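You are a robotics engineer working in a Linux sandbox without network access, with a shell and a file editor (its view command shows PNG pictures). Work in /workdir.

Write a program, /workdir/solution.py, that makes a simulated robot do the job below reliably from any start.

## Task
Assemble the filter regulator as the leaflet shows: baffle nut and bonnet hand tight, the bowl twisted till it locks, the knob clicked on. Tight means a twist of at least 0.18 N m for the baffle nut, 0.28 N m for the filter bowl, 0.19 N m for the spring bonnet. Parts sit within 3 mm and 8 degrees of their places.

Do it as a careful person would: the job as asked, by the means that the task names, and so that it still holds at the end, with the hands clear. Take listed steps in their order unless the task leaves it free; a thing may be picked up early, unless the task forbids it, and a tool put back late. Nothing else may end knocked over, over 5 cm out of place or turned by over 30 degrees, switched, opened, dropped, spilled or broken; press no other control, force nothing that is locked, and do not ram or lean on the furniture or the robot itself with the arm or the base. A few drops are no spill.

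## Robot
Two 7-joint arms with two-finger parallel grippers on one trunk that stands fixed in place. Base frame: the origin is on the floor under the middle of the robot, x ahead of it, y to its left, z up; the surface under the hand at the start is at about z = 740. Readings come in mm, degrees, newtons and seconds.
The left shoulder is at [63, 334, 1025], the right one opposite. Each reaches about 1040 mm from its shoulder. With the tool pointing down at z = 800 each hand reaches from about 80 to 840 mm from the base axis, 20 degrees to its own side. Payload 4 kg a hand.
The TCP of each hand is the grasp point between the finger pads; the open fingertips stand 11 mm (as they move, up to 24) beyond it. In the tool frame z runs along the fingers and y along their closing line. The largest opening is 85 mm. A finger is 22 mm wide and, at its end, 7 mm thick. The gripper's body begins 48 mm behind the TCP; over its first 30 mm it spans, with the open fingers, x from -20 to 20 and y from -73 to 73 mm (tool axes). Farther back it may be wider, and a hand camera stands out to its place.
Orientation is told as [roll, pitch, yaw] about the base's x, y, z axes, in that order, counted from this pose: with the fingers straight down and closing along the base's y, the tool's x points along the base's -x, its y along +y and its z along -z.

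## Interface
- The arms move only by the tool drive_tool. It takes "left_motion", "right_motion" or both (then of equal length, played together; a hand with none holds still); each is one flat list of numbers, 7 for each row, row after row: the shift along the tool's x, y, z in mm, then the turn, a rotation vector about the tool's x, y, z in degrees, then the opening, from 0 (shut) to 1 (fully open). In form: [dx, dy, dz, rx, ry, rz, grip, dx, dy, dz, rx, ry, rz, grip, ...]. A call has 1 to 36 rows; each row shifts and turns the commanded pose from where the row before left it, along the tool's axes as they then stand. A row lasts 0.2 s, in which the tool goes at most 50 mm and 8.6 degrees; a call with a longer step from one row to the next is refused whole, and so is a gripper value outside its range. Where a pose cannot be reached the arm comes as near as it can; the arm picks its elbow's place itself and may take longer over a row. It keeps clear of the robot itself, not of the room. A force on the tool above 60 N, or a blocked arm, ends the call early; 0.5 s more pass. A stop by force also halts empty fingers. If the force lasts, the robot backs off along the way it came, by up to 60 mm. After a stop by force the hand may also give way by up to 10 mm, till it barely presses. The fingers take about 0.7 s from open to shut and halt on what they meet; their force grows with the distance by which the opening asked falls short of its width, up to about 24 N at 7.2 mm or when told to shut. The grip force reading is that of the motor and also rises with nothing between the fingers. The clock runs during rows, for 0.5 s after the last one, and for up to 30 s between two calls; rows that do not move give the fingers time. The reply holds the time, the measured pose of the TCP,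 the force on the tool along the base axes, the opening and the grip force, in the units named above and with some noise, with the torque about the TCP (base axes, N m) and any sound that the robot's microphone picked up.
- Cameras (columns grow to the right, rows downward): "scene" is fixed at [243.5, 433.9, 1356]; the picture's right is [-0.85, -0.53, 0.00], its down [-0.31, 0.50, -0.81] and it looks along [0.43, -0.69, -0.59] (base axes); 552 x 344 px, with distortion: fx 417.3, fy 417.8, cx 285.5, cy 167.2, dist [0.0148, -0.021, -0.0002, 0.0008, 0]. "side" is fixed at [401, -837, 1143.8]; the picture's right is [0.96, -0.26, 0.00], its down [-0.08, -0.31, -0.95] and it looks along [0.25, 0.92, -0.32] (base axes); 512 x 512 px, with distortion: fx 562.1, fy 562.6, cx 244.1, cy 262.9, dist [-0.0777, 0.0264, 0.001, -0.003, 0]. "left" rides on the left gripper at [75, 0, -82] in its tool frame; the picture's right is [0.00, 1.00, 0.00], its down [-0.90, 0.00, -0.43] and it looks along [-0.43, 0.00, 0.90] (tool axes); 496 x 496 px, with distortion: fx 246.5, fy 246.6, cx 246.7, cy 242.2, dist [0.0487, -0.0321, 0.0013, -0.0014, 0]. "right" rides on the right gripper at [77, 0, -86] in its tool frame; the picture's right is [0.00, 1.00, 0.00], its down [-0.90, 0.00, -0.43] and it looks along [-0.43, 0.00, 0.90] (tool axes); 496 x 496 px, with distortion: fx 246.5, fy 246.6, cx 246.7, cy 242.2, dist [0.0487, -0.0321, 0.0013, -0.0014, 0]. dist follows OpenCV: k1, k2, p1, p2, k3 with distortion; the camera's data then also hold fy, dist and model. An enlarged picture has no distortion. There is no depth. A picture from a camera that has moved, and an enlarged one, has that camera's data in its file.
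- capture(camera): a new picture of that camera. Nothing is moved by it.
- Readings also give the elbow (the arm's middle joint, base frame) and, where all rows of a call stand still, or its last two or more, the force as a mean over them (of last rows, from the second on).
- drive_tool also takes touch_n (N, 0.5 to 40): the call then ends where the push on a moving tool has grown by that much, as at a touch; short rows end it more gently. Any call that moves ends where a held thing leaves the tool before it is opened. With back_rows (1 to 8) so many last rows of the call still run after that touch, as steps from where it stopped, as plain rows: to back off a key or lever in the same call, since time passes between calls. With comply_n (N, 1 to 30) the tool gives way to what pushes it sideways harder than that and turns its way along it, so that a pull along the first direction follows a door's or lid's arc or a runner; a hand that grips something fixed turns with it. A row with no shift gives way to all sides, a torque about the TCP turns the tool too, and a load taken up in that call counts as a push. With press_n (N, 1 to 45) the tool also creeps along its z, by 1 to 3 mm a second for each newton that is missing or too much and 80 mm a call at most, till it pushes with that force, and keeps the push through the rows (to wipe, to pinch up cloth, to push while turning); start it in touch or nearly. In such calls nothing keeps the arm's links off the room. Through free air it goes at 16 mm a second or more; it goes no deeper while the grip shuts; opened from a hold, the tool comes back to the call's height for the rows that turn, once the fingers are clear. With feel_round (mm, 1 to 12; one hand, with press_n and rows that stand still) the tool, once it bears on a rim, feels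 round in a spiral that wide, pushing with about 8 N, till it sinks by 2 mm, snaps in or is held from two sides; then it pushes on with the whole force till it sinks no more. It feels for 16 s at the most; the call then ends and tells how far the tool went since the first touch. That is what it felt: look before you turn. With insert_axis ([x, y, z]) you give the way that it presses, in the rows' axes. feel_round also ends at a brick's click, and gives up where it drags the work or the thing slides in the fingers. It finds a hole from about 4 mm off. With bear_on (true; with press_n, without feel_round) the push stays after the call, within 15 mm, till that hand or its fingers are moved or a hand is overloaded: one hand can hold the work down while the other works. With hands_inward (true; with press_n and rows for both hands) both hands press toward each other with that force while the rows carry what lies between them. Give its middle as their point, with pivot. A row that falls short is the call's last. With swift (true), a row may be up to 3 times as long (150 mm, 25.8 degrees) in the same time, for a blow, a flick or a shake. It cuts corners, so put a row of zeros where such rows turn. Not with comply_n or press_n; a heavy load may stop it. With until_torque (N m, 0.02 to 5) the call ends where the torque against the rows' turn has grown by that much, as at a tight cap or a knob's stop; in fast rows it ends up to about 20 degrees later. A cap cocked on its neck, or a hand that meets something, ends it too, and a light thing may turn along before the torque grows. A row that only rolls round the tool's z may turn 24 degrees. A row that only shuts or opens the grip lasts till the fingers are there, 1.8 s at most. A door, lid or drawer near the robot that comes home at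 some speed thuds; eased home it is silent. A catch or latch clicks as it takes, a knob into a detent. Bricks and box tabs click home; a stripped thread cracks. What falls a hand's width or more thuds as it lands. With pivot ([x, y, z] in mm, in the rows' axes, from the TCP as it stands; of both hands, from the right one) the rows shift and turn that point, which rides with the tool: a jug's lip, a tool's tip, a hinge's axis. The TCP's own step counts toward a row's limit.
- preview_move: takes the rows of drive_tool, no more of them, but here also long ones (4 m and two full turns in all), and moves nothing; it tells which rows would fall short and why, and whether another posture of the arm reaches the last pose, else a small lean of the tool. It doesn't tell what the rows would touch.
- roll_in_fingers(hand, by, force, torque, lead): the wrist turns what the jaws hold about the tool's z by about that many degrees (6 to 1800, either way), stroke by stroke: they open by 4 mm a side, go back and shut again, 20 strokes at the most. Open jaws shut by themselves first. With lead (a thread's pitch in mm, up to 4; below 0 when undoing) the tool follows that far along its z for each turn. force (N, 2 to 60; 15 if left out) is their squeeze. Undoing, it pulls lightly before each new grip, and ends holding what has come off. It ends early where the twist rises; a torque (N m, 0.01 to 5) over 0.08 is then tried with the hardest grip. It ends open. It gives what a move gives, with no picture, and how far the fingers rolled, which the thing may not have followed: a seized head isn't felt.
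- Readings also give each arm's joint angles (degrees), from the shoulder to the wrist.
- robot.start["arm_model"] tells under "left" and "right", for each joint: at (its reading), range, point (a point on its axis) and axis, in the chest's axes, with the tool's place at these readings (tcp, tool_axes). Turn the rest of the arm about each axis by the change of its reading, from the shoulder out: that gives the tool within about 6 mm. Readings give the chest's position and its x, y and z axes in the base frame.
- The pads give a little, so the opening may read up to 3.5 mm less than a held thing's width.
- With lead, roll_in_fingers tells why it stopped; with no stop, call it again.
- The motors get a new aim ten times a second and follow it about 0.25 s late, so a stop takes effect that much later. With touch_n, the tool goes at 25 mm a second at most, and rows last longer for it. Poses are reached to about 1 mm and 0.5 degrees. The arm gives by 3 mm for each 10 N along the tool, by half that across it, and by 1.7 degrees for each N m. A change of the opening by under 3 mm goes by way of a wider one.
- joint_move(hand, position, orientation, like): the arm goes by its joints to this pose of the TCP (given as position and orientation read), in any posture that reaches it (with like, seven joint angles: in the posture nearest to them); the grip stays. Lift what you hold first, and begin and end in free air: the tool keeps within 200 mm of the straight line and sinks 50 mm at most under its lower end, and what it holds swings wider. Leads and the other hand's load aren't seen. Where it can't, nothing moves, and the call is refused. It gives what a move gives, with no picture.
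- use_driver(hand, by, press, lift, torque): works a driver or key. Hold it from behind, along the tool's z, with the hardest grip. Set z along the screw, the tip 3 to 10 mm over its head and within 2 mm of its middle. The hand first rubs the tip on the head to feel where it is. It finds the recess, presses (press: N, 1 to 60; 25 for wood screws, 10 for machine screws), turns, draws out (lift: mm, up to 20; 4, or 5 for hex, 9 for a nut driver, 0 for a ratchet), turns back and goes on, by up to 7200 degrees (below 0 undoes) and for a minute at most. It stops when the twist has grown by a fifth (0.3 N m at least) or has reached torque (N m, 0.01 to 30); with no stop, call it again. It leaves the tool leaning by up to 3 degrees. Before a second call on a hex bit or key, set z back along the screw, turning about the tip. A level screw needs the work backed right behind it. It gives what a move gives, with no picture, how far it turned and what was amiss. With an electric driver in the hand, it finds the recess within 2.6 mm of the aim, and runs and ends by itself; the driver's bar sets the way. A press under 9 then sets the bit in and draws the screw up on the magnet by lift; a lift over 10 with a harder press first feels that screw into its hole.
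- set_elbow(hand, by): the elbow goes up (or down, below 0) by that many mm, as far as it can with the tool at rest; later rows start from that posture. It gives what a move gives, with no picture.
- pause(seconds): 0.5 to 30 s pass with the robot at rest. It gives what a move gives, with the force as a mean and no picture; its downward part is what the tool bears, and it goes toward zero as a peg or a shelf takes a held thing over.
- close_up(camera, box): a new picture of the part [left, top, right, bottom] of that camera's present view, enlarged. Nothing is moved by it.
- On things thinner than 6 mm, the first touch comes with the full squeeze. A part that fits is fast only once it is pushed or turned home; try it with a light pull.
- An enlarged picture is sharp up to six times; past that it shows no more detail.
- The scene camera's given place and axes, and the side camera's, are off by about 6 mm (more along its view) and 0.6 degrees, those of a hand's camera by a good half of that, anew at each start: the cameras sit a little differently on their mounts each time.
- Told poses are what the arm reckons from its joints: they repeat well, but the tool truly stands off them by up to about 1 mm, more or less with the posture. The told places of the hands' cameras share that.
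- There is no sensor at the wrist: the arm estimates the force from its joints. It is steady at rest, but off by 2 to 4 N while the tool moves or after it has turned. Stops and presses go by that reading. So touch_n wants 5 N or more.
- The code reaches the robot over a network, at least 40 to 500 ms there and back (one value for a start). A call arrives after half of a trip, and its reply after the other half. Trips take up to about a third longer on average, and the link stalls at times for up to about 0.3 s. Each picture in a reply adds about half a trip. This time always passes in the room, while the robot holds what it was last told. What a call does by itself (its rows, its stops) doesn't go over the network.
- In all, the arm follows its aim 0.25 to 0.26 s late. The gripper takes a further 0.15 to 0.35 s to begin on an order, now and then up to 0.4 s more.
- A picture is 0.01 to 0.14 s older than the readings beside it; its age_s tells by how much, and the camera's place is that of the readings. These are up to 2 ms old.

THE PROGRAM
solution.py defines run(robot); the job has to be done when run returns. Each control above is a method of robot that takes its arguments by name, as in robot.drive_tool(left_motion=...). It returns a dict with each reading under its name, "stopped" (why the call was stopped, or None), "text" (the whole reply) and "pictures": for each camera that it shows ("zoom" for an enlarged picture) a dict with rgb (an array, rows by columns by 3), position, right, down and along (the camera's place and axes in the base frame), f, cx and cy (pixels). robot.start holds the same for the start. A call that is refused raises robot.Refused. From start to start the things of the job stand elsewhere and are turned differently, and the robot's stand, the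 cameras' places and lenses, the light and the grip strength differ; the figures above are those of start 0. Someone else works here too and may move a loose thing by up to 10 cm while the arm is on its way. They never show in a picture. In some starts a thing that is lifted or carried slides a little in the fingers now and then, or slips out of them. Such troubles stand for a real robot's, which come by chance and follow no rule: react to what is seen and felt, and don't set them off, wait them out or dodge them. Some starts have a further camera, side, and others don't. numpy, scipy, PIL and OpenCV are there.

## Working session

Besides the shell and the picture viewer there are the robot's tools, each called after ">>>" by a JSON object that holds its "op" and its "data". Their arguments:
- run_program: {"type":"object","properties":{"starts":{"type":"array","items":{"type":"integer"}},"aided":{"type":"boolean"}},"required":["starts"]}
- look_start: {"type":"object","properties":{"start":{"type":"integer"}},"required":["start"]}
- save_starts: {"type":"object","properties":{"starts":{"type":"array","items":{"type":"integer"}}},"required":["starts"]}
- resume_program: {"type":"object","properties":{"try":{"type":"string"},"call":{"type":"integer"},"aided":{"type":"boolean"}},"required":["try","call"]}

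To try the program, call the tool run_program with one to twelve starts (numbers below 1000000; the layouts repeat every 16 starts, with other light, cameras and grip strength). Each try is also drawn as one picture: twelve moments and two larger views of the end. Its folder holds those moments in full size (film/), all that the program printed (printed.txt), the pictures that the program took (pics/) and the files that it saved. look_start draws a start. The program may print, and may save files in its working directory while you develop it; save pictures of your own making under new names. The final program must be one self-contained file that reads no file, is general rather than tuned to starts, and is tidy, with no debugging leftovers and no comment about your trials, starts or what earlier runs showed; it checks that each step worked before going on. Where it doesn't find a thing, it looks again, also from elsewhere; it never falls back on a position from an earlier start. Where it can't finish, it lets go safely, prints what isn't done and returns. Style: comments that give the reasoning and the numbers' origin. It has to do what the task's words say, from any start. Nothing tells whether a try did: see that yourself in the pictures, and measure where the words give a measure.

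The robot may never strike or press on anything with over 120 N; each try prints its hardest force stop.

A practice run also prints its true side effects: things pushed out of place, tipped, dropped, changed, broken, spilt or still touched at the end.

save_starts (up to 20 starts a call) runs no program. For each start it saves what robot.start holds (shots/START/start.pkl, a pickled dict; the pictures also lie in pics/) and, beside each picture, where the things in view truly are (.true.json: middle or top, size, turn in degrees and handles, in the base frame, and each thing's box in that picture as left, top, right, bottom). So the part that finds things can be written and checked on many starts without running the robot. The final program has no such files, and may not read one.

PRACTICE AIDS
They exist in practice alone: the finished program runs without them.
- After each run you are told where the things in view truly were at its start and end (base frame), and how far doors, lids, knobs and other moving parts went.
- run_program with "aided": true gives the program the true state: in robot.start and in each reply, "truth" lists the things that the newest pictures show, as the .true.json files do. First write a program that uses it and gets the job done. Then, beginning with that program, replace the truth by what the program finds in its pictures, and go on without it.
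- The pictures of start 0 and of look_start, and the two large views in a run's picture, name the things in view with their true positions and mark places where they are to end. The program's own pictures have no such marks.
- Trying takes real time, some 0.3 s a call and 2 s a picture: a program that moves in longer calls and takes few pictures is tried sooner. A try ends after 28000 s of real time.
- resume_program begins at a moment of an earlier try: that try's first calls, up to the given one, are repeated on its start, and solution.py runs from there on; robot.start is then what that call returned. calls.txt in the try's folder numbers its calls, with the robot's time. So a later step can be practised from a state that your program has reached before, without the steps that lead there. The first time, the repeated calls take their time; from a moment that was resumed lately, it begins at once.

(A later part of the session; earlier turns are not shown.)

View /workdir/pics/m1.png

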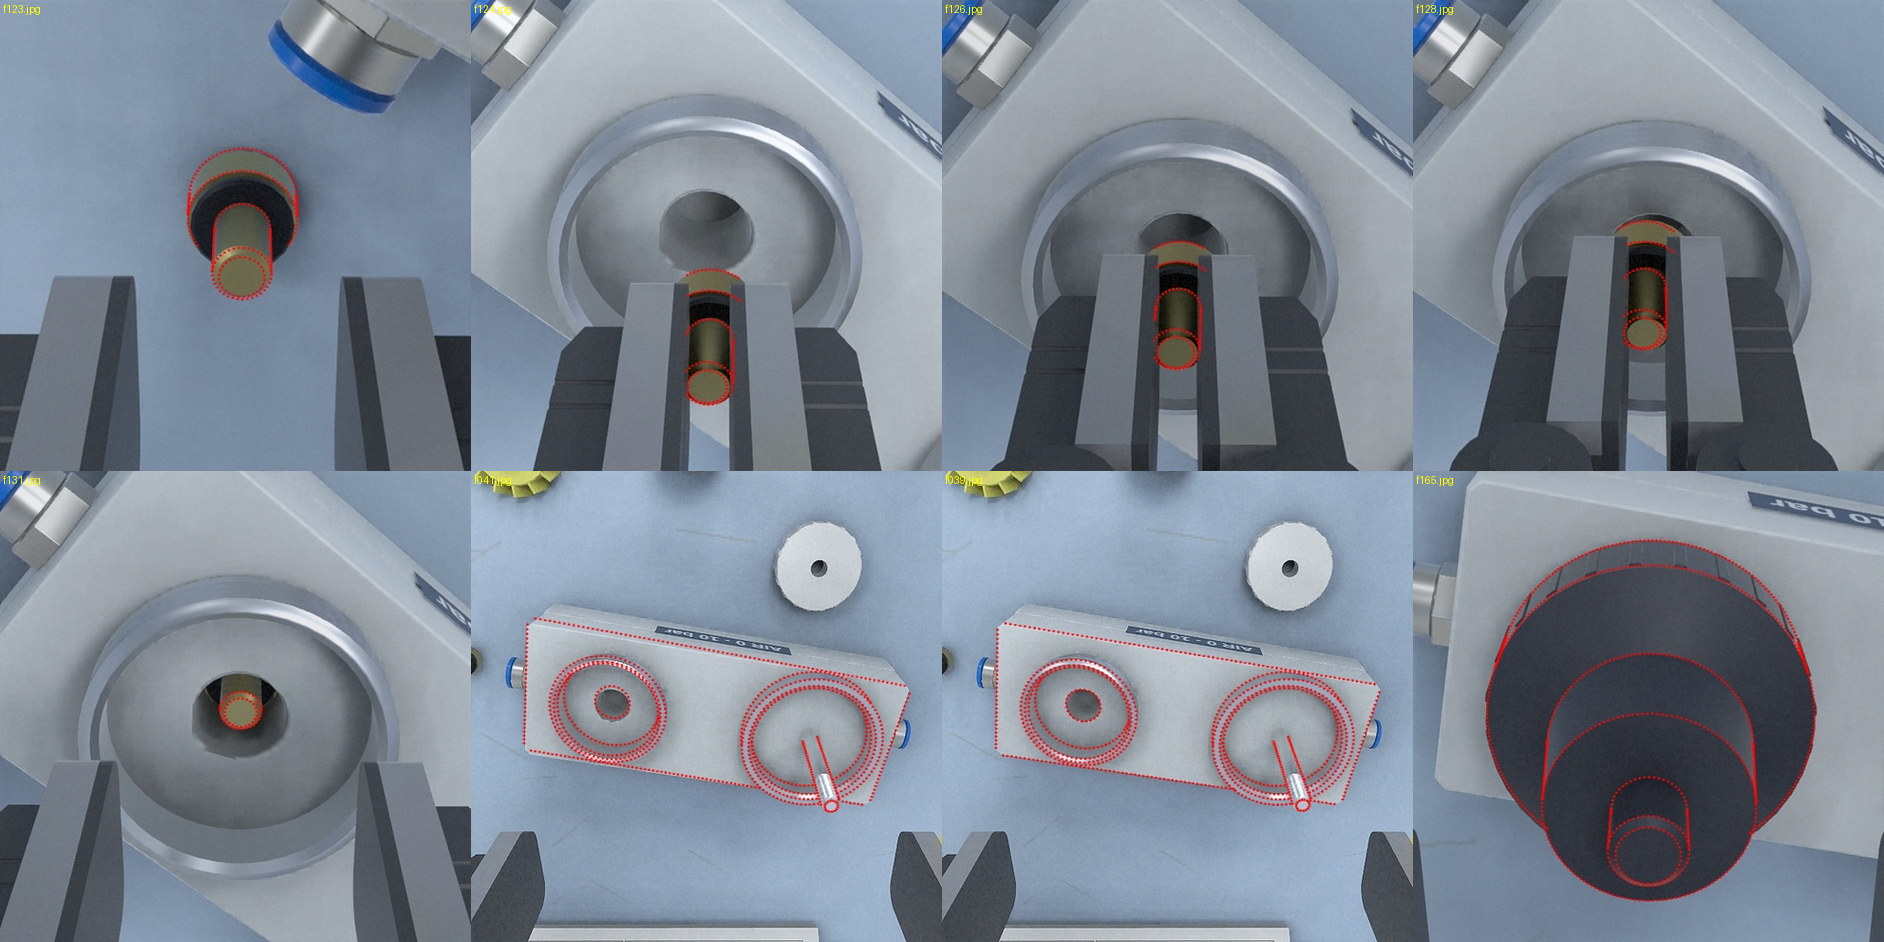

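```bash
cd /workdir; ls; ls src dev runs; wc -l src/*; cat build.sh; cat src/1_geometry.py src/2_vision.py
```

```text
build.sh
dev
lg.sh
mont.py
pics
runs
shots
solution.py
src
start0
dev:
base.py
c1.py
c2.py
c3.py
c4.py
c5.py
devtools.py
hand.py
hough.py
lib.py
off.py
p1.py
run.py
s1.py
s2.py
shapes.py
t1.py
t2.py
t3.py
t4.py
t5.py
vision.py

runs:
002_start0
003_start0
004_start0
005_start2
006_start1
006_start5
007_start2
008_start2
009_start2
010_start2
011_start2
012_start2
013_start2
014_start0
014_start1
014_start10
014_start12
014_start3
014_start5
014_start7
014_start8
015_start0
015_start3

src:
1_geometry.py
2_vision.py
3_parts.py
4_hand.py
5_bench.py
6_plan.py
7_job.py
  181 src/1_geometry.py
  184 src/2_vision.py
  109 src/3_parts.py
  236 src/4_hand.py
  159 src/5_bench.py
  134 src/6_plan.py
  366 src/7_job.py
 1369 total
#!/bin/bash
# ./build.sh [extra.py]  -> dev build ;  ./build.sh final -> the tidy program
cd /workdir
if [ "$1" = final ]; then cat src/*.py | grep -v '# DEV$' > solution.py
else cat src/*.py dev/devtools.py "$@" > solution.py; fi
"""Assembles the filter regulator.

Both hand cameras survey the bench. The head is moved to where both arms reach it, lengthwise across
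the robot. Each part is found by its colour, measured by fitting its outline to a close-up, and set on in
the leaflet's order. For the three parts that are twisted, one hand holds the head while the other turns.
Every move starts from a fresh survey, so whatever has shifted or fallen is picked up where it now is.

Lengths are in mm and angles in degrees. The sizes of the parts and the gripper were measured in close-ups.
"""
from functools import lru_cache

import cv2
import numpy as np
from scipy.ndimage import maximum_filter, maximum_filter1d
from scipy.spatial import cKDTree
from scipy.spatial.transform import Rotation

X, Y, Z = np.eye(3)


class Mishap(Exception):
    """A move did not go as planned: let go safely, look again and choose anew."""


# ---------------------------------------------------------------- geometry

def turn(vector):
    """Rotation matrix of a rotation vector in degrees."""
    return Rotation.from_rotvec(np.asarray(vector, float), degrees=True).as_matrix()


def turn_of(matrix):
    return Rotation.from_matrix(matrix).as_rotvec(degrees=True)


def unit(v):
    return v / (np.linalg.norm(v, axis=-1, keepdims=True) + 1e-12)


def bearing(v):
    return np.degrees(np.arctan2(v[1], v[0]))


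def across(v):
    """Length of the level part of a vector."""
    return np.hypot(v[..., 0], v[..., 1])


def grid(step, *reach):
    """All points of a regular grid around the origin."""
    axes = [np.arange(-np.ceil(r / step), np.ceil(r / step) + 1) * step for r in reach]
    return np.stack(np.meshgrid(*axes, indexing="ij"), -1).reshape(-1, len(reach))


def line(a, b, gap):
    """Points along a line, and its direction at each."""
    a, b = np.array(a, float), np.array(b, float)
    n = max(2, int(np.linalg.norm(b - a) / gap))
    return a + (np.arange(n)[:, None] + 0.5) / n * (b - a), np.tile(unit(b - a), (n, 1))


def circle(radius, height, gap):
    """Points round a level circle, and its direction at each."""
    a = np.linspace(0, 2 * np.pi, max(16, int(2 * np.pi * radius / gap)), endpoint=False)
    return (np.stack([radius * np.cos(a), radius * np.sin(a), height + 0 * a], 1),
            np.stack([-np.sin(a), np.cos(a), 0 * a], 1))


def joined(curves):
    return tuple(np.vstack([curve[k] for curve in curves] + [np.zeros((0, 3))]) for k in (0, 1))


class Pose:
    """A rigid placement: origin p, axes as the columns of R."""

    def __init__(self, p=(0, 0, 0), R=None):
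        self.p = np.array(p, float)
        self.R = np.eye(3) if R is None else np.array(R, float)

    def __mul__(self, other):
        return Pose(self.p + self.R @ other.p, self.R @ other.R)

    def inverse(self):
        return Pose(-self.R.T @ self.p, self.R.T)

    def out(self, points):
        return np.asarray(points, float) @ self.R.T + self.p

    def into(self, points):
        return (np.asarray(points, float) - self.p) @ self.R

    def moved(self, shift):
        return Pose(self.p + shift, self.R)

    def at_height(self, z):
        return Pose([*self.p[:2], z], self.R)

    def nudged(self, x):
        """Shifted by x[:3] and turned about its own origin by x[3:6], both in the outer frame."""
        return Pose(self.p + x[:3], turn(x[3:6]) @ self.R)


# Each shape tells which points are inside it, and which edges it would show to an eye (both in its own frame).
# The inside is shrunk by a quarter millimetre so that a surface does not hide its own edges.

class Turned:
    """A solid of revolution, from its outline (radius, height); rims and flanks are the edges that show."""
    CELL = 0.1

    def __init__(self, outline, rims=None, flanks=None):
        self.rims = [v for v in outline if v[0] > 0] if rims is None else rims
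        self.flanks = [(a, b) for a, b in zip(outline, outline[1:]) if b[1] - a[1] > 2] if flanks is None else flanks
        self.low = min(z for _, z in outline) - 1
        cells = np.round((np.array(outline, float) - [0, self.low]) / self.CELL).astype(np.int32)
        mask = cv2.fillPoly(np.zeros(cells.max(0)[::-1] + 10, np.uint8), [cells], 1)
        self.mask = cv2.erode(mask, np.ones((5, 5), np.uint8)) > 0

    def inside(self, P):
        i = np.clip((P[..., 2] - self.low) / self.CELL, 0, self.mask.shape[0] - 1).astype(int)
        j = np.minimum(across(P) / self.CELL, self.mask.shape[1] - 1).astype(int)
        return self.mask[i, j]

    def edges(self, eye, gap):
        curves = [circle(r, z, gap) for r, z in self.rims]
        for (r0, z0), (r1, z1) in self.flanks:
            # A cone's outline lies where the line of sight grazes it.
            c = (r0 + (r1 - r0) * (eye[2] - z0) / (z1 - z0)) / max(across(eye), 1e-6)
            if abs(c) < 0.98:
                for a in np.arctan2(eye[1], eye[0]) + np.array([-1, 1]) * np.arccos(c):
                    way = np.array([np.cos(a), np.sin(a), 0])
                    curves.append(line(r0 * way + z0 * Z, r1 * way + z1 * Z, gap))
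        return joined(curves)


class Dome:
    """The upper half of a flattened ball."""

    def __init__(self, radius, height):
        self.radius, self.squash = radius, np.array([1, 1, height / radius])

    def inside(self, P):
        return (P[..., 2] > 0) & (np.linalg.norm(P / self.squash, axis=-1) < self.radius - 0.25)

    def edges(self, eye, gap):
        # Unflattened, the outline is a circle square to the line of sight.
        eye = eye / self.squash
        near = self.radius / np.linalg.norm(eye)
        side = unit(np.cross(eye, [0.01, 0.02, 1]))
        axes = np.stack([side, np.cross(unit(eye), side), unit(eye)])
        P, T = (v @ axes * self.squash for v in circle(self.radius * np.sqrt(1 - near ** 2), self.radius * near, gap))
        return P[P[:, 2] > 0], unit(T[P[:, 2] > 0])


class Block:
    """A box between two corners; lines are the edges that show."""

    def __init__(self, a, b, lines=()):
        self.low, self.high, self.lines = np.minimum(a, b), np.maximum(a, b), lines

    def inside(self, P):
        return ((P > self.low + 0.25) & (P < self.high - 0.25)).all(-1)

    def edges(self, eye, gap):
        return joined([line(a, b, gap) for a, b in self.lines])


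class Body:
    """Several shapes, each given alone or with its offset."""

    def __init__(self, *pieces):
        pieces = [piece if isinstance(piece, tuple) else (piece, (0, 0, 0)) for piece in pieces]
        self.pieces = [(shape, np.array(offset, float)) for shape, offset in pieces]

    def inside(self, P):
        return np.any([shape.inside(P - offset) for shape, offset in self.pieces], 0)

    def edges(self, eye, gap):
        curves = [(shape.edges(eye - offset, gap), offset) for shape, offset in self.pieces]
        return joined([(P + offset, T) for (P, T), offset in curves])


# ---------------------------------------------------------------- seeing

# Colours as (brightness, red over green, blue over yellow) in natural logs, less those of the blue bench top,
# which cancels the light and the camera's cast: the mean and the tolerance of each.
PAINTS = {
    "bench": ((0.0, 0.0, 0.0), (0.4, 0.045, 0.08)),
    "glass": ((-0.15, 0.05, -0.08), (0.3, 0.04, 0.06)),
    "grey": ((0.1, 0.09, -0.15), (0.3, 0.045, 0.07)),
    "white": ((0.27, 0.13, -0.2), (0.22, 0.06, 0.09)),
    "lime": ((-0.2, 0.15, -1.0), (0.35, 0.08, 0.25)),
    "brown": ((-0.55, 0.33, -0.65), (0.4, 0.08, 0.2)),
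    "brass": ((-0.45, 0.22, -0.68), (0.45, 0.07, 0.18)),
    "dusky": ((-1.0, 0.15, -0.35), (0.4, 0.1, 0.25)),
    "black": ((-1.45, 0.09, -0.06), (0.5, 0.12, 0.18)),
    "green": ((-0.75, -0.47, -0.3), (0.45, 0.2, 0.2)),
    "blue": ((-0.5, -0.38, 0.7), (0.4, 0.2, 0.25)),
}


def likeness(tint, paint):
    mean, tolerance = np.float32(PAINTS[paint])
    return np.exp(-0.5 * (((tint - mean) / tolerance) ** 2).sum(-1))


def sample(image, uv):
    """The image, interpolated at pixel places of any shape (cv2.remap wants them in short rows)."""
    flat = uv.reshape(-1, 2).astype(np.float32)
    n = len(flat)
    flat = np.vstack([flat, np.zeros((1024 - n % 1024, 2), np.float32)]).reshape(-1, 1024, 2)
    out = cv2.remap(image, flat, None, cv2.INTER_LINEAR, borderMode=cv2.BORDER_REPLICATE)
    return out.reshape(-1, *image.shape[2:])[:n].reshape(uv.shape[:-1] + image.shape[2:])


def told_pose(picture):
    u, _, vt = np.linalg.svd(np.stack([picture[k] for k in ("right", "down", "along")], 1))
    return Pose(picture["position"], u @ vt)


class View:
    """A hand camera's picture, with the poses of the tool and of the camera (eye)."""

    def __init__(self, picture, tool, mount):
        self.tool, self.eye = tool, tool * mount
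        self.f = np.array([picture["f"], picture.get("fy", picture["f"])], float)
        self.centre = np.array([picture["cx"], picture["cy"]], float)
        self.dist = picture.get("dist")
        self.rgb = rgb = picture["rgb"].astype(np.float32)
        self.size = np.array(rgb.shape[1::-1])
        # The square root evens out the grain between dark and bright, so one threshold serves for all edges.
        tone = cv2.GaussianBlur(np.sqrt(rgb + 4), (0, 0), 0.9)
        self.gx, self.gy = cv2.Sobel(tone, -1, 1, 0) / 8, cv2.Sobel(tone, -1, 0, 1) / 8
        self.grain = float(np.percentile(np.linalg.norm(self.gx[::2, ::2], axis=2), 40)) + 0.01
        r, g, b = np.moveaxis(np.log(cv2.GaussianBlur(rgb, (0, 0), 0.6) + 8), -1, 0)
        self.tint = np.stack([(r + g + b) / 3, r - g, b - (r + g) / 2], -1)

    def balance(self, bench):
        """Take the bench's colour off the tints; its brightness comes from this picture, if enough of it shows."""
        self.tint -= np.float32(bench)
        weight = likeness(self.tint * np.float32([0.3, 1, 1]), "bench")
        self.tint[..., 0] -= (weight * self.tint[..., 0]).sum() / (weight.sum() + 0.02 * weight.size)

    def project(self, P, eye=None):
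        q = (eye or self.eye).into(P)
        xy = q[..., :2] / np.maximum(q[..., 2:], 1.0)
        if self.dist is not None:
            k1, k2, p1, p2, k3 = self.dist
            x, y = xy[..., 0], xy[..., 1]
            r2 = np.minimum(x * x + y * y, 2.5)  # beyond the picture's corners the polynomial would fold back
            g = 1 + r2 * (k1 + r2 * (k2 + r2 * k3))
            xy = np.stack([x * g + 2 * p1 * x * y + p2 * (r2 + 2 * x * x),
                           y * g + p1 * (r2 + 2 * y * y) + 2 * p2 * x * y], -1)
        return self.centre + self.f * xy

    def within(self, uv, margin=0):
        return ((uv >= margin) & (uv <= self.size - 1 - margin)).all(-1)

    def scale(self, point):
        """Pixels a millimetre at that point."""
        return self.f[0] / max(self.eye.into(point)[2], 10)

    def gradient(self, uv, normal):
        return sample(self.gx, uv) * normal[..., :1] + sample(self.gy, uv) * normal[..., 1:]


RAY_STEPS = np.r_[0.7:8:0.7, 8:40:1.5, 40:130:3.0]


def in_sight(view, eye, P, solids):
    """Which points are in the picture and not behind any of the solids (shape, pose)."""
    seen = view.within(view.project(P, eye), 4)
    rays = P[seen, None] + RAY_STEPS[:, None] * unit(eye.p - P[seen])[:, None]
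    seen[seen] = ~np.any([shape.inside(pose.into(rays)).any(1) for shape, pose in solids], 0)
    return seen


def seen_edges(view, eye, shape, pose, others):
    """A shape's visible edge points in its own frame, their pixels and the directions across them."""
    P, T = shape.edges(pose.into(eye.p), max(0.5, 4 / view.scale(pose.p)))
    seen = in_sight(view, eye, pose.out(P), [(shape, pose), *others])
    P, T = P[seen], T[seen]
    uv = view.project(pose.out(P), eye)
    return P, uv, unit(view.project(pose.out(P + 0.05 * T), eye) - uv)[:, ::-1] * [1, -1]


def search(view, shape, pose, others, shifts):
    """The best of the shifted poses, by how much of the outline lies on edges, and that share."""
    P, _, normal = seen_edges(view, view.eye, shape, pose, others)
    if len(P) < 20:
        return pose, 0.0
    some = np.linspace(0, len(P) - 1, min(len(P), 300)).astype(int)
    P, normal = pose.out(P[some]), normal[some]
    scores = []
    for chunk in np.array_split(shifts, len(shifts) // 500 + 1):
        uv = view.project(P + chunk[:, None])
        strength = np.linalg.norm(view.gradient(uv, normal[None]), axis=-1) * view.within(uv)
        scores.extend(np.tanh(strength / (8 * view.grain)).mean(1))
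    return pose.moved(shifts[np.argmax(scores)]), max(scores)


def nearest_edges(view, uv, normal, span):
    """How far along each normal the nearest clear edge lies (pixels), and how far it can be trusted."""
    s = np.arange(-np.ceil(span) - 1, np.ceil(span) + 1.1, 0.5)
    strip, along = uv[:, None] + s[:, None] * normal[:, None], normal[:, None, ::-1] * [1, -1]
    m = np.linalg.norm(sum(view.gradient(strip + k * along, normal[:, None]) for k in (-1.5, 0, 1.5)), axis=-1) / 3
    mid = m[:, 1:-1]
    trust = np.clip((mid / view.grain - 1.8) / 4, 0, 1) * (mid >= m[:, :-2]) * (mid > m[:, 2:])
    i, k = np.arange(len(uv)), np.argmax(trust * mid ** 0.25 * np.exp(-(s[1:-1] / span) ** 2), 1)
    a, b, c = m[i, k], m[i, k + 1], m[i, k + 2]
    return s[k + 1] + 0.25 * np.clip((a - c) / np.minimum(a - 2 * b + c, -1e-9), -1, 1), trust[i, k]


def refine(scene, x, spread):
    """Adjust x till the outlines of scene(x), a list of (view, eye, shape, pose, others), lie on the edges.

    spread tells how far each unknown may be off. Returns x and the share of the outlines that was matched.
    """
    first = x = np.array(x, float)
    prior = 1 / np.asarray(spread, float) ** 2
    for span in (0.9, 0.6, 0.4, 0.3):  # edges are sought ever nearer to the outline
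        terms = []
        for view, eye, shape, pose, others in scene(x):
            P, uv, normal = seen_edges(view, eye, shape, pose, others)
            pixels = max(1.5, span * view.scale(pose.p))
            offset, trust = nearest_edges(view, uv, normal, pixels)
            terms.append((P, uv + offset[:, None] * normal, normal / (0.3 * pixels), trust))

        def misfit(x):
            return np.concatenate([((view.project(pose.out(P), eye) - goal) * normal).sum(1)
                                   for (view, eye, _, pose, _), (P, goal, normal, _) in zip(scene(x), terms)])
        trust, r = np.concatenate([term[3] for term in terms]), misfit(x)
        J = np.stack([(misfit(x + 0.01 * e) - r) / 0.01 for e in np.eye(len(x))], 1)
        step = np.zeros(len(x))
        for _ in range(6):  # reweighting drops the points that caught a wrong edge
            w = trust / (1 + (r + J @ step) ** 2) ** 2
            step = np.linalg.solve((J.T * w) @ J + np.diag(prior), -(J.T * w) @ r - prior * (x - first))
        x = x + step
    matched = (np.abs(r + J @ step) < 1.5) & (trust > 0.1)
    return x, matched.mean() if len(matched) > 20 else 0.0


def fit(view, shape, guess, others=(), reach=(4, 4, 0), lift=0.02, tilt=0.01, yaws=(0,)):
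    """The pose of a shape near a guess, and the share of its outline that was matched.

    It is sought within reach of the guess and at the yaws; lift and tilt tell how free its height and lean are.
    """
    shifts = grid(max(0.35 if not reach[2] else 0.6, 2 / view.scale(guess.p)), *reach)
    rough = max((search(view, shape, guess.nudged([0, 0, 0, 0, 0, yaw]), others, shifts) for yaw in yaws),
                key=lambda found: found[1])[0]
    x, share = refine(lambda x: [(view, view.eye, shape, rough.nudged(x), others)], np.zeros(6),
                      [3, 3, lift, tilt, tilt, 2 if len(yaws) > 1 else 0.01])
    return rough.nudged(x), share


def paint_match(view, part, pose, others=()):
    """How well the visible faces of a part at that pose have its colours."""
    matches = []
    for paint, (r0, z0), (r1, z1) in part.faces:
        P = pose.out(np.vstack([circle(r0 + k * (r1 - r0), z0 + k * (z1 - z0), 2)[0] for k in (0, 0.5, 1)]))
        P = P[in_sight(view, view.eye, P, [(part.shape, pose), *others])]
        if len(P) > 8:
            matches.append(likeness(sample(view.tint, view.project(P)), paint).mean())
    return float(np.mean(matches)) if matches else 0.0
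```

```bash
cd /workdir; cat src/3_parts.py src/4_hand.py
```

```text
# ---------------------------------------------------------------- the parts

class Part:
    """A thing of the job. Its frame stands on the middle of its foot, z up.

    columns   upright cylinders (x, y, radius, top) that enclose it, for keeping clear of it
    faces     painted bands (paint, from, to) along its outline, for telling it from others
    signs     level rings (paint, inner radius, outer radius, height) by which a survey finds it
    grip, tip the width that the fingers take, and the height of their tips on it
    Heights of its foot above the bench as it goes on, at socket (x along the head):
    clear     the top of what it passes over    mouth   where it has to be centred
    rest      where the fingers let go          seat    where it ends
    twist     the twist that makes it tight (N m), with the pitch of its thread, or none for a twist lock
    snap      the push that clicks it on (N)
    """

    def __init__(self, name, shape, columns, faces, signs=None, grip=0, tip=0, socket=0,
                 clear=0, mouth=0, rest=0, seat=0, twist=0, pitch=0, snap=0):
        self.name, self.shape, self.faces, self.grip, self.tip = name, shape, faces, grip, tip
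        self.columns = np.array([(0, 0, *column)[-4:] for column in columns], float)
        self.radius, self.height = self.columns[:, 2:].max(0)
        self.signs = signs or [(paint, a[0], b[0], a[1]) for paint, a, b in faces if a[1] == b[1] > 0]
        self.socket, self.clear, self.mouth, self.rest, self.seat = socket, clear, mouth, rest, seat
        self.twist, self.pitch, self.snap = twist, pitch, snap
        self.foot = np.vstack([circle(r, 0, 6)[0] + [x, y, 0] for x, y, r, _ in self.columns])
        self.skin = np.vstack([self.foot] + [circle(r, z, 6)[0] + [x, y, 0] for x, y, r, z in self.columns])


STUD, BOSS = -40.0, 40.0  # the two sockets, along the head's x
TOP = 36.0  # of the head's block

HEAD = Part(
    "head",
    Body(Block((-74, -28, 0), (74, 28, TOP - 0.3),
               [((-72, s * 28, TOP - 0.4), (72, s * 28, TOP - 0.4)) for s in (-1, 1)]
               + [((s * 74, -26, TOP - 0.4), (s * 74, 26, TOP - 0.4)) for s in (-1, 1)]),
         (Turned([(23.4, TOP - 1), (27.5, TOP - 1), (27.5, 44.3), (24.9, 44.3), (23.4, 42.8)],
                 [(27.5, 44.3), (24.9, 44.3), (23.4, 42.8), (23.4, TOP), (27.5, TOP)], []), STUD * X),
         (Turned([(0, TOP - 1), (3, TOP - 1), (3, 85.8), (2.1, 87), (0, 87)],
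                 [(2.1, 87)], [((3, TOP + 2), (3, 85.5))]), STUD * X),
         (Turned([(19, TOP - 1), (21.9, TOP - 1), (21.9, 45.2), (20.1, 46.1), (19, 45)],
                 [(21.9, 45.2), (20.1, 46.1), (19, 45), (19, TOP), (6.8, TOP)], []), BOSS * X)),
    [(x, 0, 28, TOP) for x in (-20, 0, 20, 46)] + [(x, y, 11, TOP) for x in (-65, 65) for y in (-19, 0, 19)]
    + [(x, 0, 9, 28) for x in (-78, 78)] + [(STUD, 0, 28, 45), (STUD, 0, 3, 87), (BOSS, 0, 22, 46)],
    [], grip=56, tip=10)

RING = Part(
    "swirl ring",
    Turned([(3.5, 0), (15, 0), (15, 8.5), (8.3, 8.5), (8.3, 11.5), (6.8, 13), (3.5, 13)],
           [(15, 8.5), (8.3, 11.5), (6.8, 13), (3.5, 13), (8.3, 8.5)], []),
    [(19, 13)], [("lime", (9, 8.5), (14, 8.5))],
    grip=37, tip=2.5, socket=STUD, clear=87, mouth=87, rest=43.5, seat=36)  # the fingertips stay above the collar

ELEMENT = Part(
    "filter element",
    Turned([(8.9, 0), (12.9, 0), (12.9, 32), (8.9, 32)], [(12.9, 0), (12.9, 31.8), (8.9, 32)]),
    [(13, 32)], [("brown", (9.7, 32), (12.2, 32))],
    grip=25.6, tip=12, socket=STUD, clear=87, mouth=49, rest=44.5, seat=44.5)

NUT = Part(
    "baffle nut",
    Turned([(3.3, 0), (17, 0), (17, 10), (3.3, 10)], flanks=[]),
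    [(17.5, 10)], [("white", (5, 10), (15, 10))],
    grip=33.3, tip=1.5, socket=STUD, clear=87, mouth=87, rest=82, seat=76.7, twist=0.18, pitch=1)

BOWL = Part(
    "filter bowl",
    Body(Turned([(0, 0), (23, 0), (23, 9), (24.2, 9), (24.2, 18), (23, 18.8), (23, 56.5), (0, 56.5)],
                [(23, 0), (24.2, 9), (24.2, 18), (23, 18.8)], [((24.2, 9), (24.2, 18)), ((23, 20), (23, 56))]),
         (Dome(23, 16.3), 56.5 * Z), Turned([(0, 72.5), (4.35, 72.5), (4.35, 81.5), (0, 81.5)])),
    [(24.5, 64), (17, 73), (5, 82)], [("black", (1, 81.5), (3, 81.5))], [("black", 0, 3, 80), ("glass", 9, 17, 68)],
    grip=45.6, tip=28, socket=STUD, clear=87, mouth=44.3, rest=37, seat=36, twist=0.28)

POPPET = Part(
    "valve poppet",
    Turned([(0, 0), (6, 0), (6, 5.5), (5.6, 6.8), (3, 7.6), (3, 17.3), (2.3, 18), (0, 18)],
           [(6, 0), (5.9, 5.5), (3, 7.6), (3, 17.3), (2.3, 18)]),
    [(6, 18)], [("brass", (0.5, 18), (1.6, 18)), ("black", (3.8, 7.4), (5, 7))], [("dusky", 0, 4, 9)],
    grip=6, tip=9, socket=BOSS, clear=46, mouth=TOP, rest=29, seat=18)  # the fingertips stay above the block

DIAPHRAGM = Part(
    "diaphragm",
    Turned([(0, 0), (18.5, 0), (18.5, 2), (13, 2), (13, 3.2), (5.5, 3.2), (5.5, 14.5), (4, 17), (0, 17)],
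           [(18.5, 0), (18.5, 2), (13, 3.1), (4, 17)], [((5.5, 4), (5.5, 14.5))]),
    [(18.5, 4), (5.5, 17)], [("black", (14.5, 2), (17, 2)), ("brass", (7, 3.2), (12, 3.2))],
    grip=10.8, tip=8.5, socket=BOSS, clear=46, mouth=46, rest=36, seat=36)

SPRING = Part(
    "range spring",
    Turned([(6.7, 0), (9.3, 0), (9.3, 31), (6.7, 31)], [(9.3, 1.3), (9.3, 30.7), (6.7, 30.7)], [((9.2, 1), (9.2, 30))]),
    [(9.5, 32)], [("green", (7.4, 31), (8.6, 31))], [("green", 7.4, 8.6, z) for z in (2, 30)],
    grip=18.6, tip=14, socket=BOSS, clear=53, mouth=53, rest=39.7, seat=39.7)

BONNET = Part(
    "spring bonnet",
    Turned([(0, 0), (25, 0), (25, 13), (15, 22), (14, 40), (5, 40), (5, 50), (4, 51), (0, 51)]),
    [(25.5, 14), (20, 22), (15, 40), (5, 51)], [("black", (23, 15), (17, 20.3)), ("black", (7, 40), (12, 40))],
    [("black", 0, 21, 18)],
    grip=29, tip=23.5, socket=BOSS, clear=72, mouth=46, rest=41, seat=36, twist=0.19, pitch=2)

KNOB = Part(
    "setting knob",
    Turned([(0, 0), (16, 0), (16, 20), (14, 22), (0, 22)]),
    [(16.5, 22)], [("blue", (1, 22), (12, 22))],
    grip=32.3, tip=5, socket=BOSS, clear=87, mouth=87, rest=76, seat=76, snap=14)

PARTS = [RING, ELEMENT, NUT, BOWL, POPPET, DIAPHRAGM, SPRING, BONNET, KNOB]  # in the leaflet's order


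# ---------------------------------------------------------------- a hand

DOWN = np.diag([-1.0, 1.0, -1.0])  # the tool's axes at an orientation of zero
BENCH = 740.0  # height of the bench top, as the task gives it; each arm measures its own offset from it
TRAVEL = 160.0  # of the TCP above the bench: shut fingertips then pass 18 mm over the fitted bowl


def upright(position, yaw):
    return Pose(position, turn([0, 0, yaw]) @ DOWN)


def tip_reach(width):
    """How far the fingertips stand beyond the TCP: 11 mm when open, more as they swing in on their 57 mm links."""
    return 11 + 0.96 * (np.sqrt(57.15 ** 2 - (width / 2 - 4.9) ** 2) - 43)


def fingers(width):
    """The fingers as a camera sees them, in the tool frame: the pads with their edges, and the links behind."""
    h, tip = width / 2 + (0.3 if width > 84 else 0.0), tip_reach(width)
    pieces = []
    for s in (-1, 1):
        lines = [((11, s * (h + d), tip - 36), (11, s * (h + d), tip - 7)) for d in (1.55, 6.65)]
        lines += [((-11, s * h, tip - 30), (-11, s * h, tip - 7)), ((-5, s * h, tip), (5, s * h, tip)),
                  ((11, s * (h + 2), tip - 37.6), (11, s * (h + 6), tip - 37.6)),
                  ((11, s * (h + 1), tip - 3.35), (11, s * (h + 6), tip - 3.35))]
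        pieces += [Block((-11, s * h, tip - 37.6), (11, s * (h + 6.65), tip), lines),
                   Block((-7, s * (h + 6), tip - 60), (7, s * (h + 13), tip - 9)),
                   Block((-19, s * (h + 2), tip - 90), (13, s * (h + 25), tip - 41))]
    return Body(*pieces)


@lru_cache
def hull(width):
    """Points on the outside of the gripper, its camera and the wrist, in the tool frame, for keeping clear."""
    h, tip = width / 2, tip_reach(width)
    # Stations (half thickness, y, z) up the back of a finger, and up its inner link.
    back = [(11, h, tip), (11, h + 7, tip), (11, h + 7, tip - 9), (8, h + 13, tip - 10), (8, h + 14, tip - 32),
            (20, h + 15, tip - 38), (14, h + 32, tip - 45), (14, 66, -62), (14, 70, -90)]
    inner = [(11, h, tip), (11, h, tip - 36), (20, h, tip - 38), (20, 0, -58)]
    rails = np.vstack([line(a, b, 5)[0] for run in (back, inner) for a, b in zip(run, run[1:])] + [back])
    points = [rails * [k, s, 1] for k in (-1, -0.5, 0, 0.5, 1) for s in (-1, 1)]
    points += [circle(radius, z, 10)[0] for radius, z in ((25, -62), (38, -72), (38, -100), (47, -140), (47, -180))]
    points += [grid(10, 20, 20, 20) + [82, 0, -92], grid(10, 10, 20, 20) + [-55, 0, -102]]  # camera; plug box
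    return np.vstack(points)


class Hand:
    """One arm with its gripper and camera."""

    def __init__(self, robot, side, readings):
        self.robot, self.side, self.readings = robot, side, readings
        self.sign = 1 if side == "left" else -1
        self.offset = np.zeros(3)  # added to this arm's readings, it puts the bench top at BENCH
        self.aim = self.pose  # the commanded pose, from which the rows count
        self.opening = 85.0
        self.load = self.held = None  # the part in the fingers, and its pose in the tool frame
        self.heard = ""
        self.lens = robot.start["pictures"][side]
        self.told_mount = self.mount = self.pose.inverse() * told_pose(self.lens)
        self.bench = None  # the bench's colour to this camera
        self.calibrated = self.levelled = False
        model = robot.start["arm_model"][side]
        shoulder, elbow, wrist = np.array(model["point"])[[1, 3, 5]]
        self.shoulder = robot.start["chest position"] + shoulder @ np.array(robot.start["chest axes"])
        # The wrist is kept 15 mm short of the stretched arm, where its joints still answer small moves.
        self.span = np.linalg.norm(elbow - shoulder) + np.linalg.norm(wrist - elbow) - 15
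        self.length = np.linalg.norm(model["tcp"] - wrist)

    def read(self, name):
        return self.readings[f"{self.side}_{name}"]

    @property
    def pose(self):
        turned = Rotation.from_euler("xyz", self.read("orientation"), degrees=True).as_matrix()
        return Pose(self.read("position") + self.offset, turned @ DOWN)

    @property
    def width(self):
        return self.read("width")

    @property
    def torque(self):
        """Grows as something resists a clockwise turn."""
        return self.read("torque")[2]

    def slack(self, tcp, R):
        """How much farther the arm could stretch with the tool there."""
        return self.span - np.linalg.norm(tcp - self.length * R[:, 2] - self.shoulder, axis=-1)

    def reaches(self, tcp, R, margin=0):
        """Whether the tool gets over that place at its travelling height."""
        return self.slack(tcp * [1, 1, 0] + (BENCH + TRAVEL) * Z, R) >= margin

    def yaw_of(self, pose):
        """The yaw as the last joint counts it, whose range is centred about 110 degrees toward the arm's side."""
        yaw = bearing([pose.R[1, 1] - pose.R[0, 0], -pose.R[0, 1] - pose.R[1, 0]])
        return (yaw - 110 * self.sign + 180) % 360 - 180 + 110 * self.sign

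    def holds(self, part):
        """The pads give by up to 3.5 mm, and the swirl ring's vanes make its width vary."""
        return abs(self.width - part.grip) < 0.15 * part.grip + 2

    def within_reach(self, pose):
        """The pose, drawn toward the shoulder as far as the arm needs."""
        while self.slack(pose.p, pose.R) < 0:
            pose = pose.moved(5 * unit((self.shoulder - pose.p) * [1, 1, 0]))
        return pose

    def call(self, name, **arguments):
        try:
            reply = getattr(self.robot, name)(**arguments)
        except self.robot.Refused as refusal:
            raise Mishap(f"{name} was refused: {refusal}") from None
        self.readings.update(reply)
        self.heard += str(reply.get("heard", ""))
        DEV.call(self, name, arguments, reply)  # DEV
        return reply

    def follow(self, poses, **options):
        """Drive through the poses, one row each. True if it ended early at a touch that was asked for."""
        for i in range(0, len(poses), 36):
            rows, at = [], self.aim
            for pose in poses[i:i + 36]:
                step, at = at.inverse() * pose, pose
                rows += [*np.round(step.p, 3), *turn_of(step.R), self.opening / 85]
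            reply = self.call("drive_tool", **{f"{self.side}_motion": [float(v) for v in rows]}, **options)
            miss = self.pose.p - at.p
            astray = np.linalg.norm(miss) > 3 or np.linalg.norm(turn_of(self.pose.R @ at.R.T)) > 3
            # The commanded pose can't be read; drawing the estimate toward the measured pose stops it drifting.
            self.aim = self.pose if reply["stopped"] or astray or "press_n" in options else at.moved(0.3 * miss)
            if self.load and not self.holds(self.load):
                lost, self.load = self.load, None
                raise Mishap(f"the {lost.name} slipped out of the fingers")
            if reply["stopped"]:
                if "until_torque" in options or "touch_n" in options and "as much as was asked" in reply["stopped"]:
                    return True
                raise Mishap(reply["stopped"])
            if np.linalg.norm(miss) > 10 and "press_n" not in options:
                raise Mishap(f"the {self.side} hand fell short of its aim")
        return False

    def between(self, a, b, step):
        """Poses from a to b, rolling the way that keeps the last joint in its range."""
        ends = []
        for pose in (a, b):
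            yaw = self.yaw_of(pose)
            ends.append(np.r_[pose.p, turn_of(pose.R @ upright(pose.p, yaw).R.T), yaw])
        way = ends[1] - ends[0]
        n = int(np.ceil(max(1, np.linalg.norm(way[:3]) / step, np.linalg.norm(way[3:]) / 7.5)))  # a row turns 8.6 at most
        return [upright(w[:3], w[6]).nudged(np.r_[0, 0, 0, w[3:6]]) for w in np.linspace(*ends, n + 1)[1:]]

    def move(self, *goals, step=40.0, **options):
        """Go through the goals at step mm a row, and come to rest."""
        poses, at = [], self.aim
        for goal in goals:
            poses += self.between(at, goal, step)
            at = goal
        return self.follow(poses + [at], **options)

    def fly(self, goal):
        """Go to the goal with empty fingers: straight up, over everything, and straight down."""
        tops = [pose.at_height(max(pose.p[2], BENCH + TRAVEL)) for pose in (self.aim, goal)]
        self.move(*map(self.within_reach, tops), goal)

    def shift(self, by, **options):
        return self.move(self.aim.moved(by), **options)

    def twist(self, by, step, **options):
        """Roll clockwise about the tool's own axis, and rest long enough for a steady torque."""
        poses = [self.aim * Pose(R=turn(a * Z)) for a in np.linspace(0, by, int(np.ceil(abs(by) / step)) + 1)[1:]]
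        self.follow(poses + poses[-1:] * 2, **options)

    def press(self, newtons, seconds):
        self.follow([self.aim] * round(seconds / 0.2), press_n=newtons)

    def set_opening(self, opening):
        self.opening = float(np.clip(opening, 0, 85))
        self.follow([self.aim] * 2)

    def release(self, by=8):
        self.load = None
        self.set_opening(self.width + by)

    def view(self, picture):
        view = View(picture, (told_pose(picture) * self.told_mount.inverse()).moved(self.offset), self.mount)
        if self.bench is not None:
            view.balance(self.bench)
        return view

    def capture(self):
        return self.view(self.call("capture", camera=self.side)["pictures"][self.side])

    def look_at_bench(self):
        """A whole picture; the first also gives the bench's colour, which fills most of the stretch ahead."""
        view = self.capture()
        if self.bench is None:
            self.bench = np.median(sample(view.tint, view.project(grid(10, 130, 200, 0) + [650, 0, BENCH])), 0)
            view.balance(self.bench)
        DEV.keep(f"v{DEV.n:04d}", view, bench=self.bench)  # DEV
        return view

    def close_up(self, points, margin):
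        """An enlarged picture of the points with a margin round them; it is sharp up to six times."""
        camera = View(self.lens, self.pose, self.mount)
        points = np.atleast_2d(points)
        uv, pad = camera.project(points), margin * camera.scale(points.mean(0))
        low, high = uv.min(0) - pad, uv.max(0) + pad
        half = np.clip((high - low).max() / 2, camera.size.min() / 12, camera.size.min() / 2)
        middle = np.clip((low + high) / 2, half, camera.size - half)
        box = [int(v) for v in (*(middle - half), *(middle + half))]
        return self.view(self.call("close_up", camera=self.side, box=box)["pictures"]["zoom"])

    def in_view(self, but):
        """The fingers and their load, as solids that hide what is behind them."""
        loads = [] if self.load in (None, but) else [(self.load.shape, self.pose * self.held)]
        return [(fingers(self.width), self.pose)] + loads

    def find_own_fingers(self):
        """Correct the camera's place from the open fingers: the told one is off by up to a centimetre."""
        view, shape = self.capture(), fingers(self.width)
        shifts = grid(0.7, 5, 5, 12) * [1, 1, 1.5] @ view.eye.R.T  # most of the error lies along the view
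        seen, _ = search(view, shape, view.tool, [], shifts)
        rough = self.mount = self.mount.moved(-view.tool.into(seen.p))
        views = [self.close_up(self.pose.out([[11, s * 50, -27], [-11, s * 42, 11]]), 6) for s in (-1, 1)]

        def scene(x):
            return [(view, view.tool * rough.nudged(x), shape, view.tool, []) for view in views]
        # The pads' edges lie 1.5 mm apart, so several starts are tried against catching the wrong one.
        starts = [(0, 0, 0), (1, 0, 0), (-1, 0, 0), (1, 0, -1.5), (-1, 0, 1.5)]
        x, share = max((refine(scene, (*start, 0, 0, 0), [3, 3, 3, 0.01, 0.01, 0.3]) for start in starts),
                       key=lambda found: found[1])
        DEV.log("fingers", self.side, rough.nudged(x).p - self.told_mount.p, x[3:], share)  # DEV
        self.calibrated = share > 0.6
        self.mount = rough.nudged(x) if self.calibrated else self.told_mount
```

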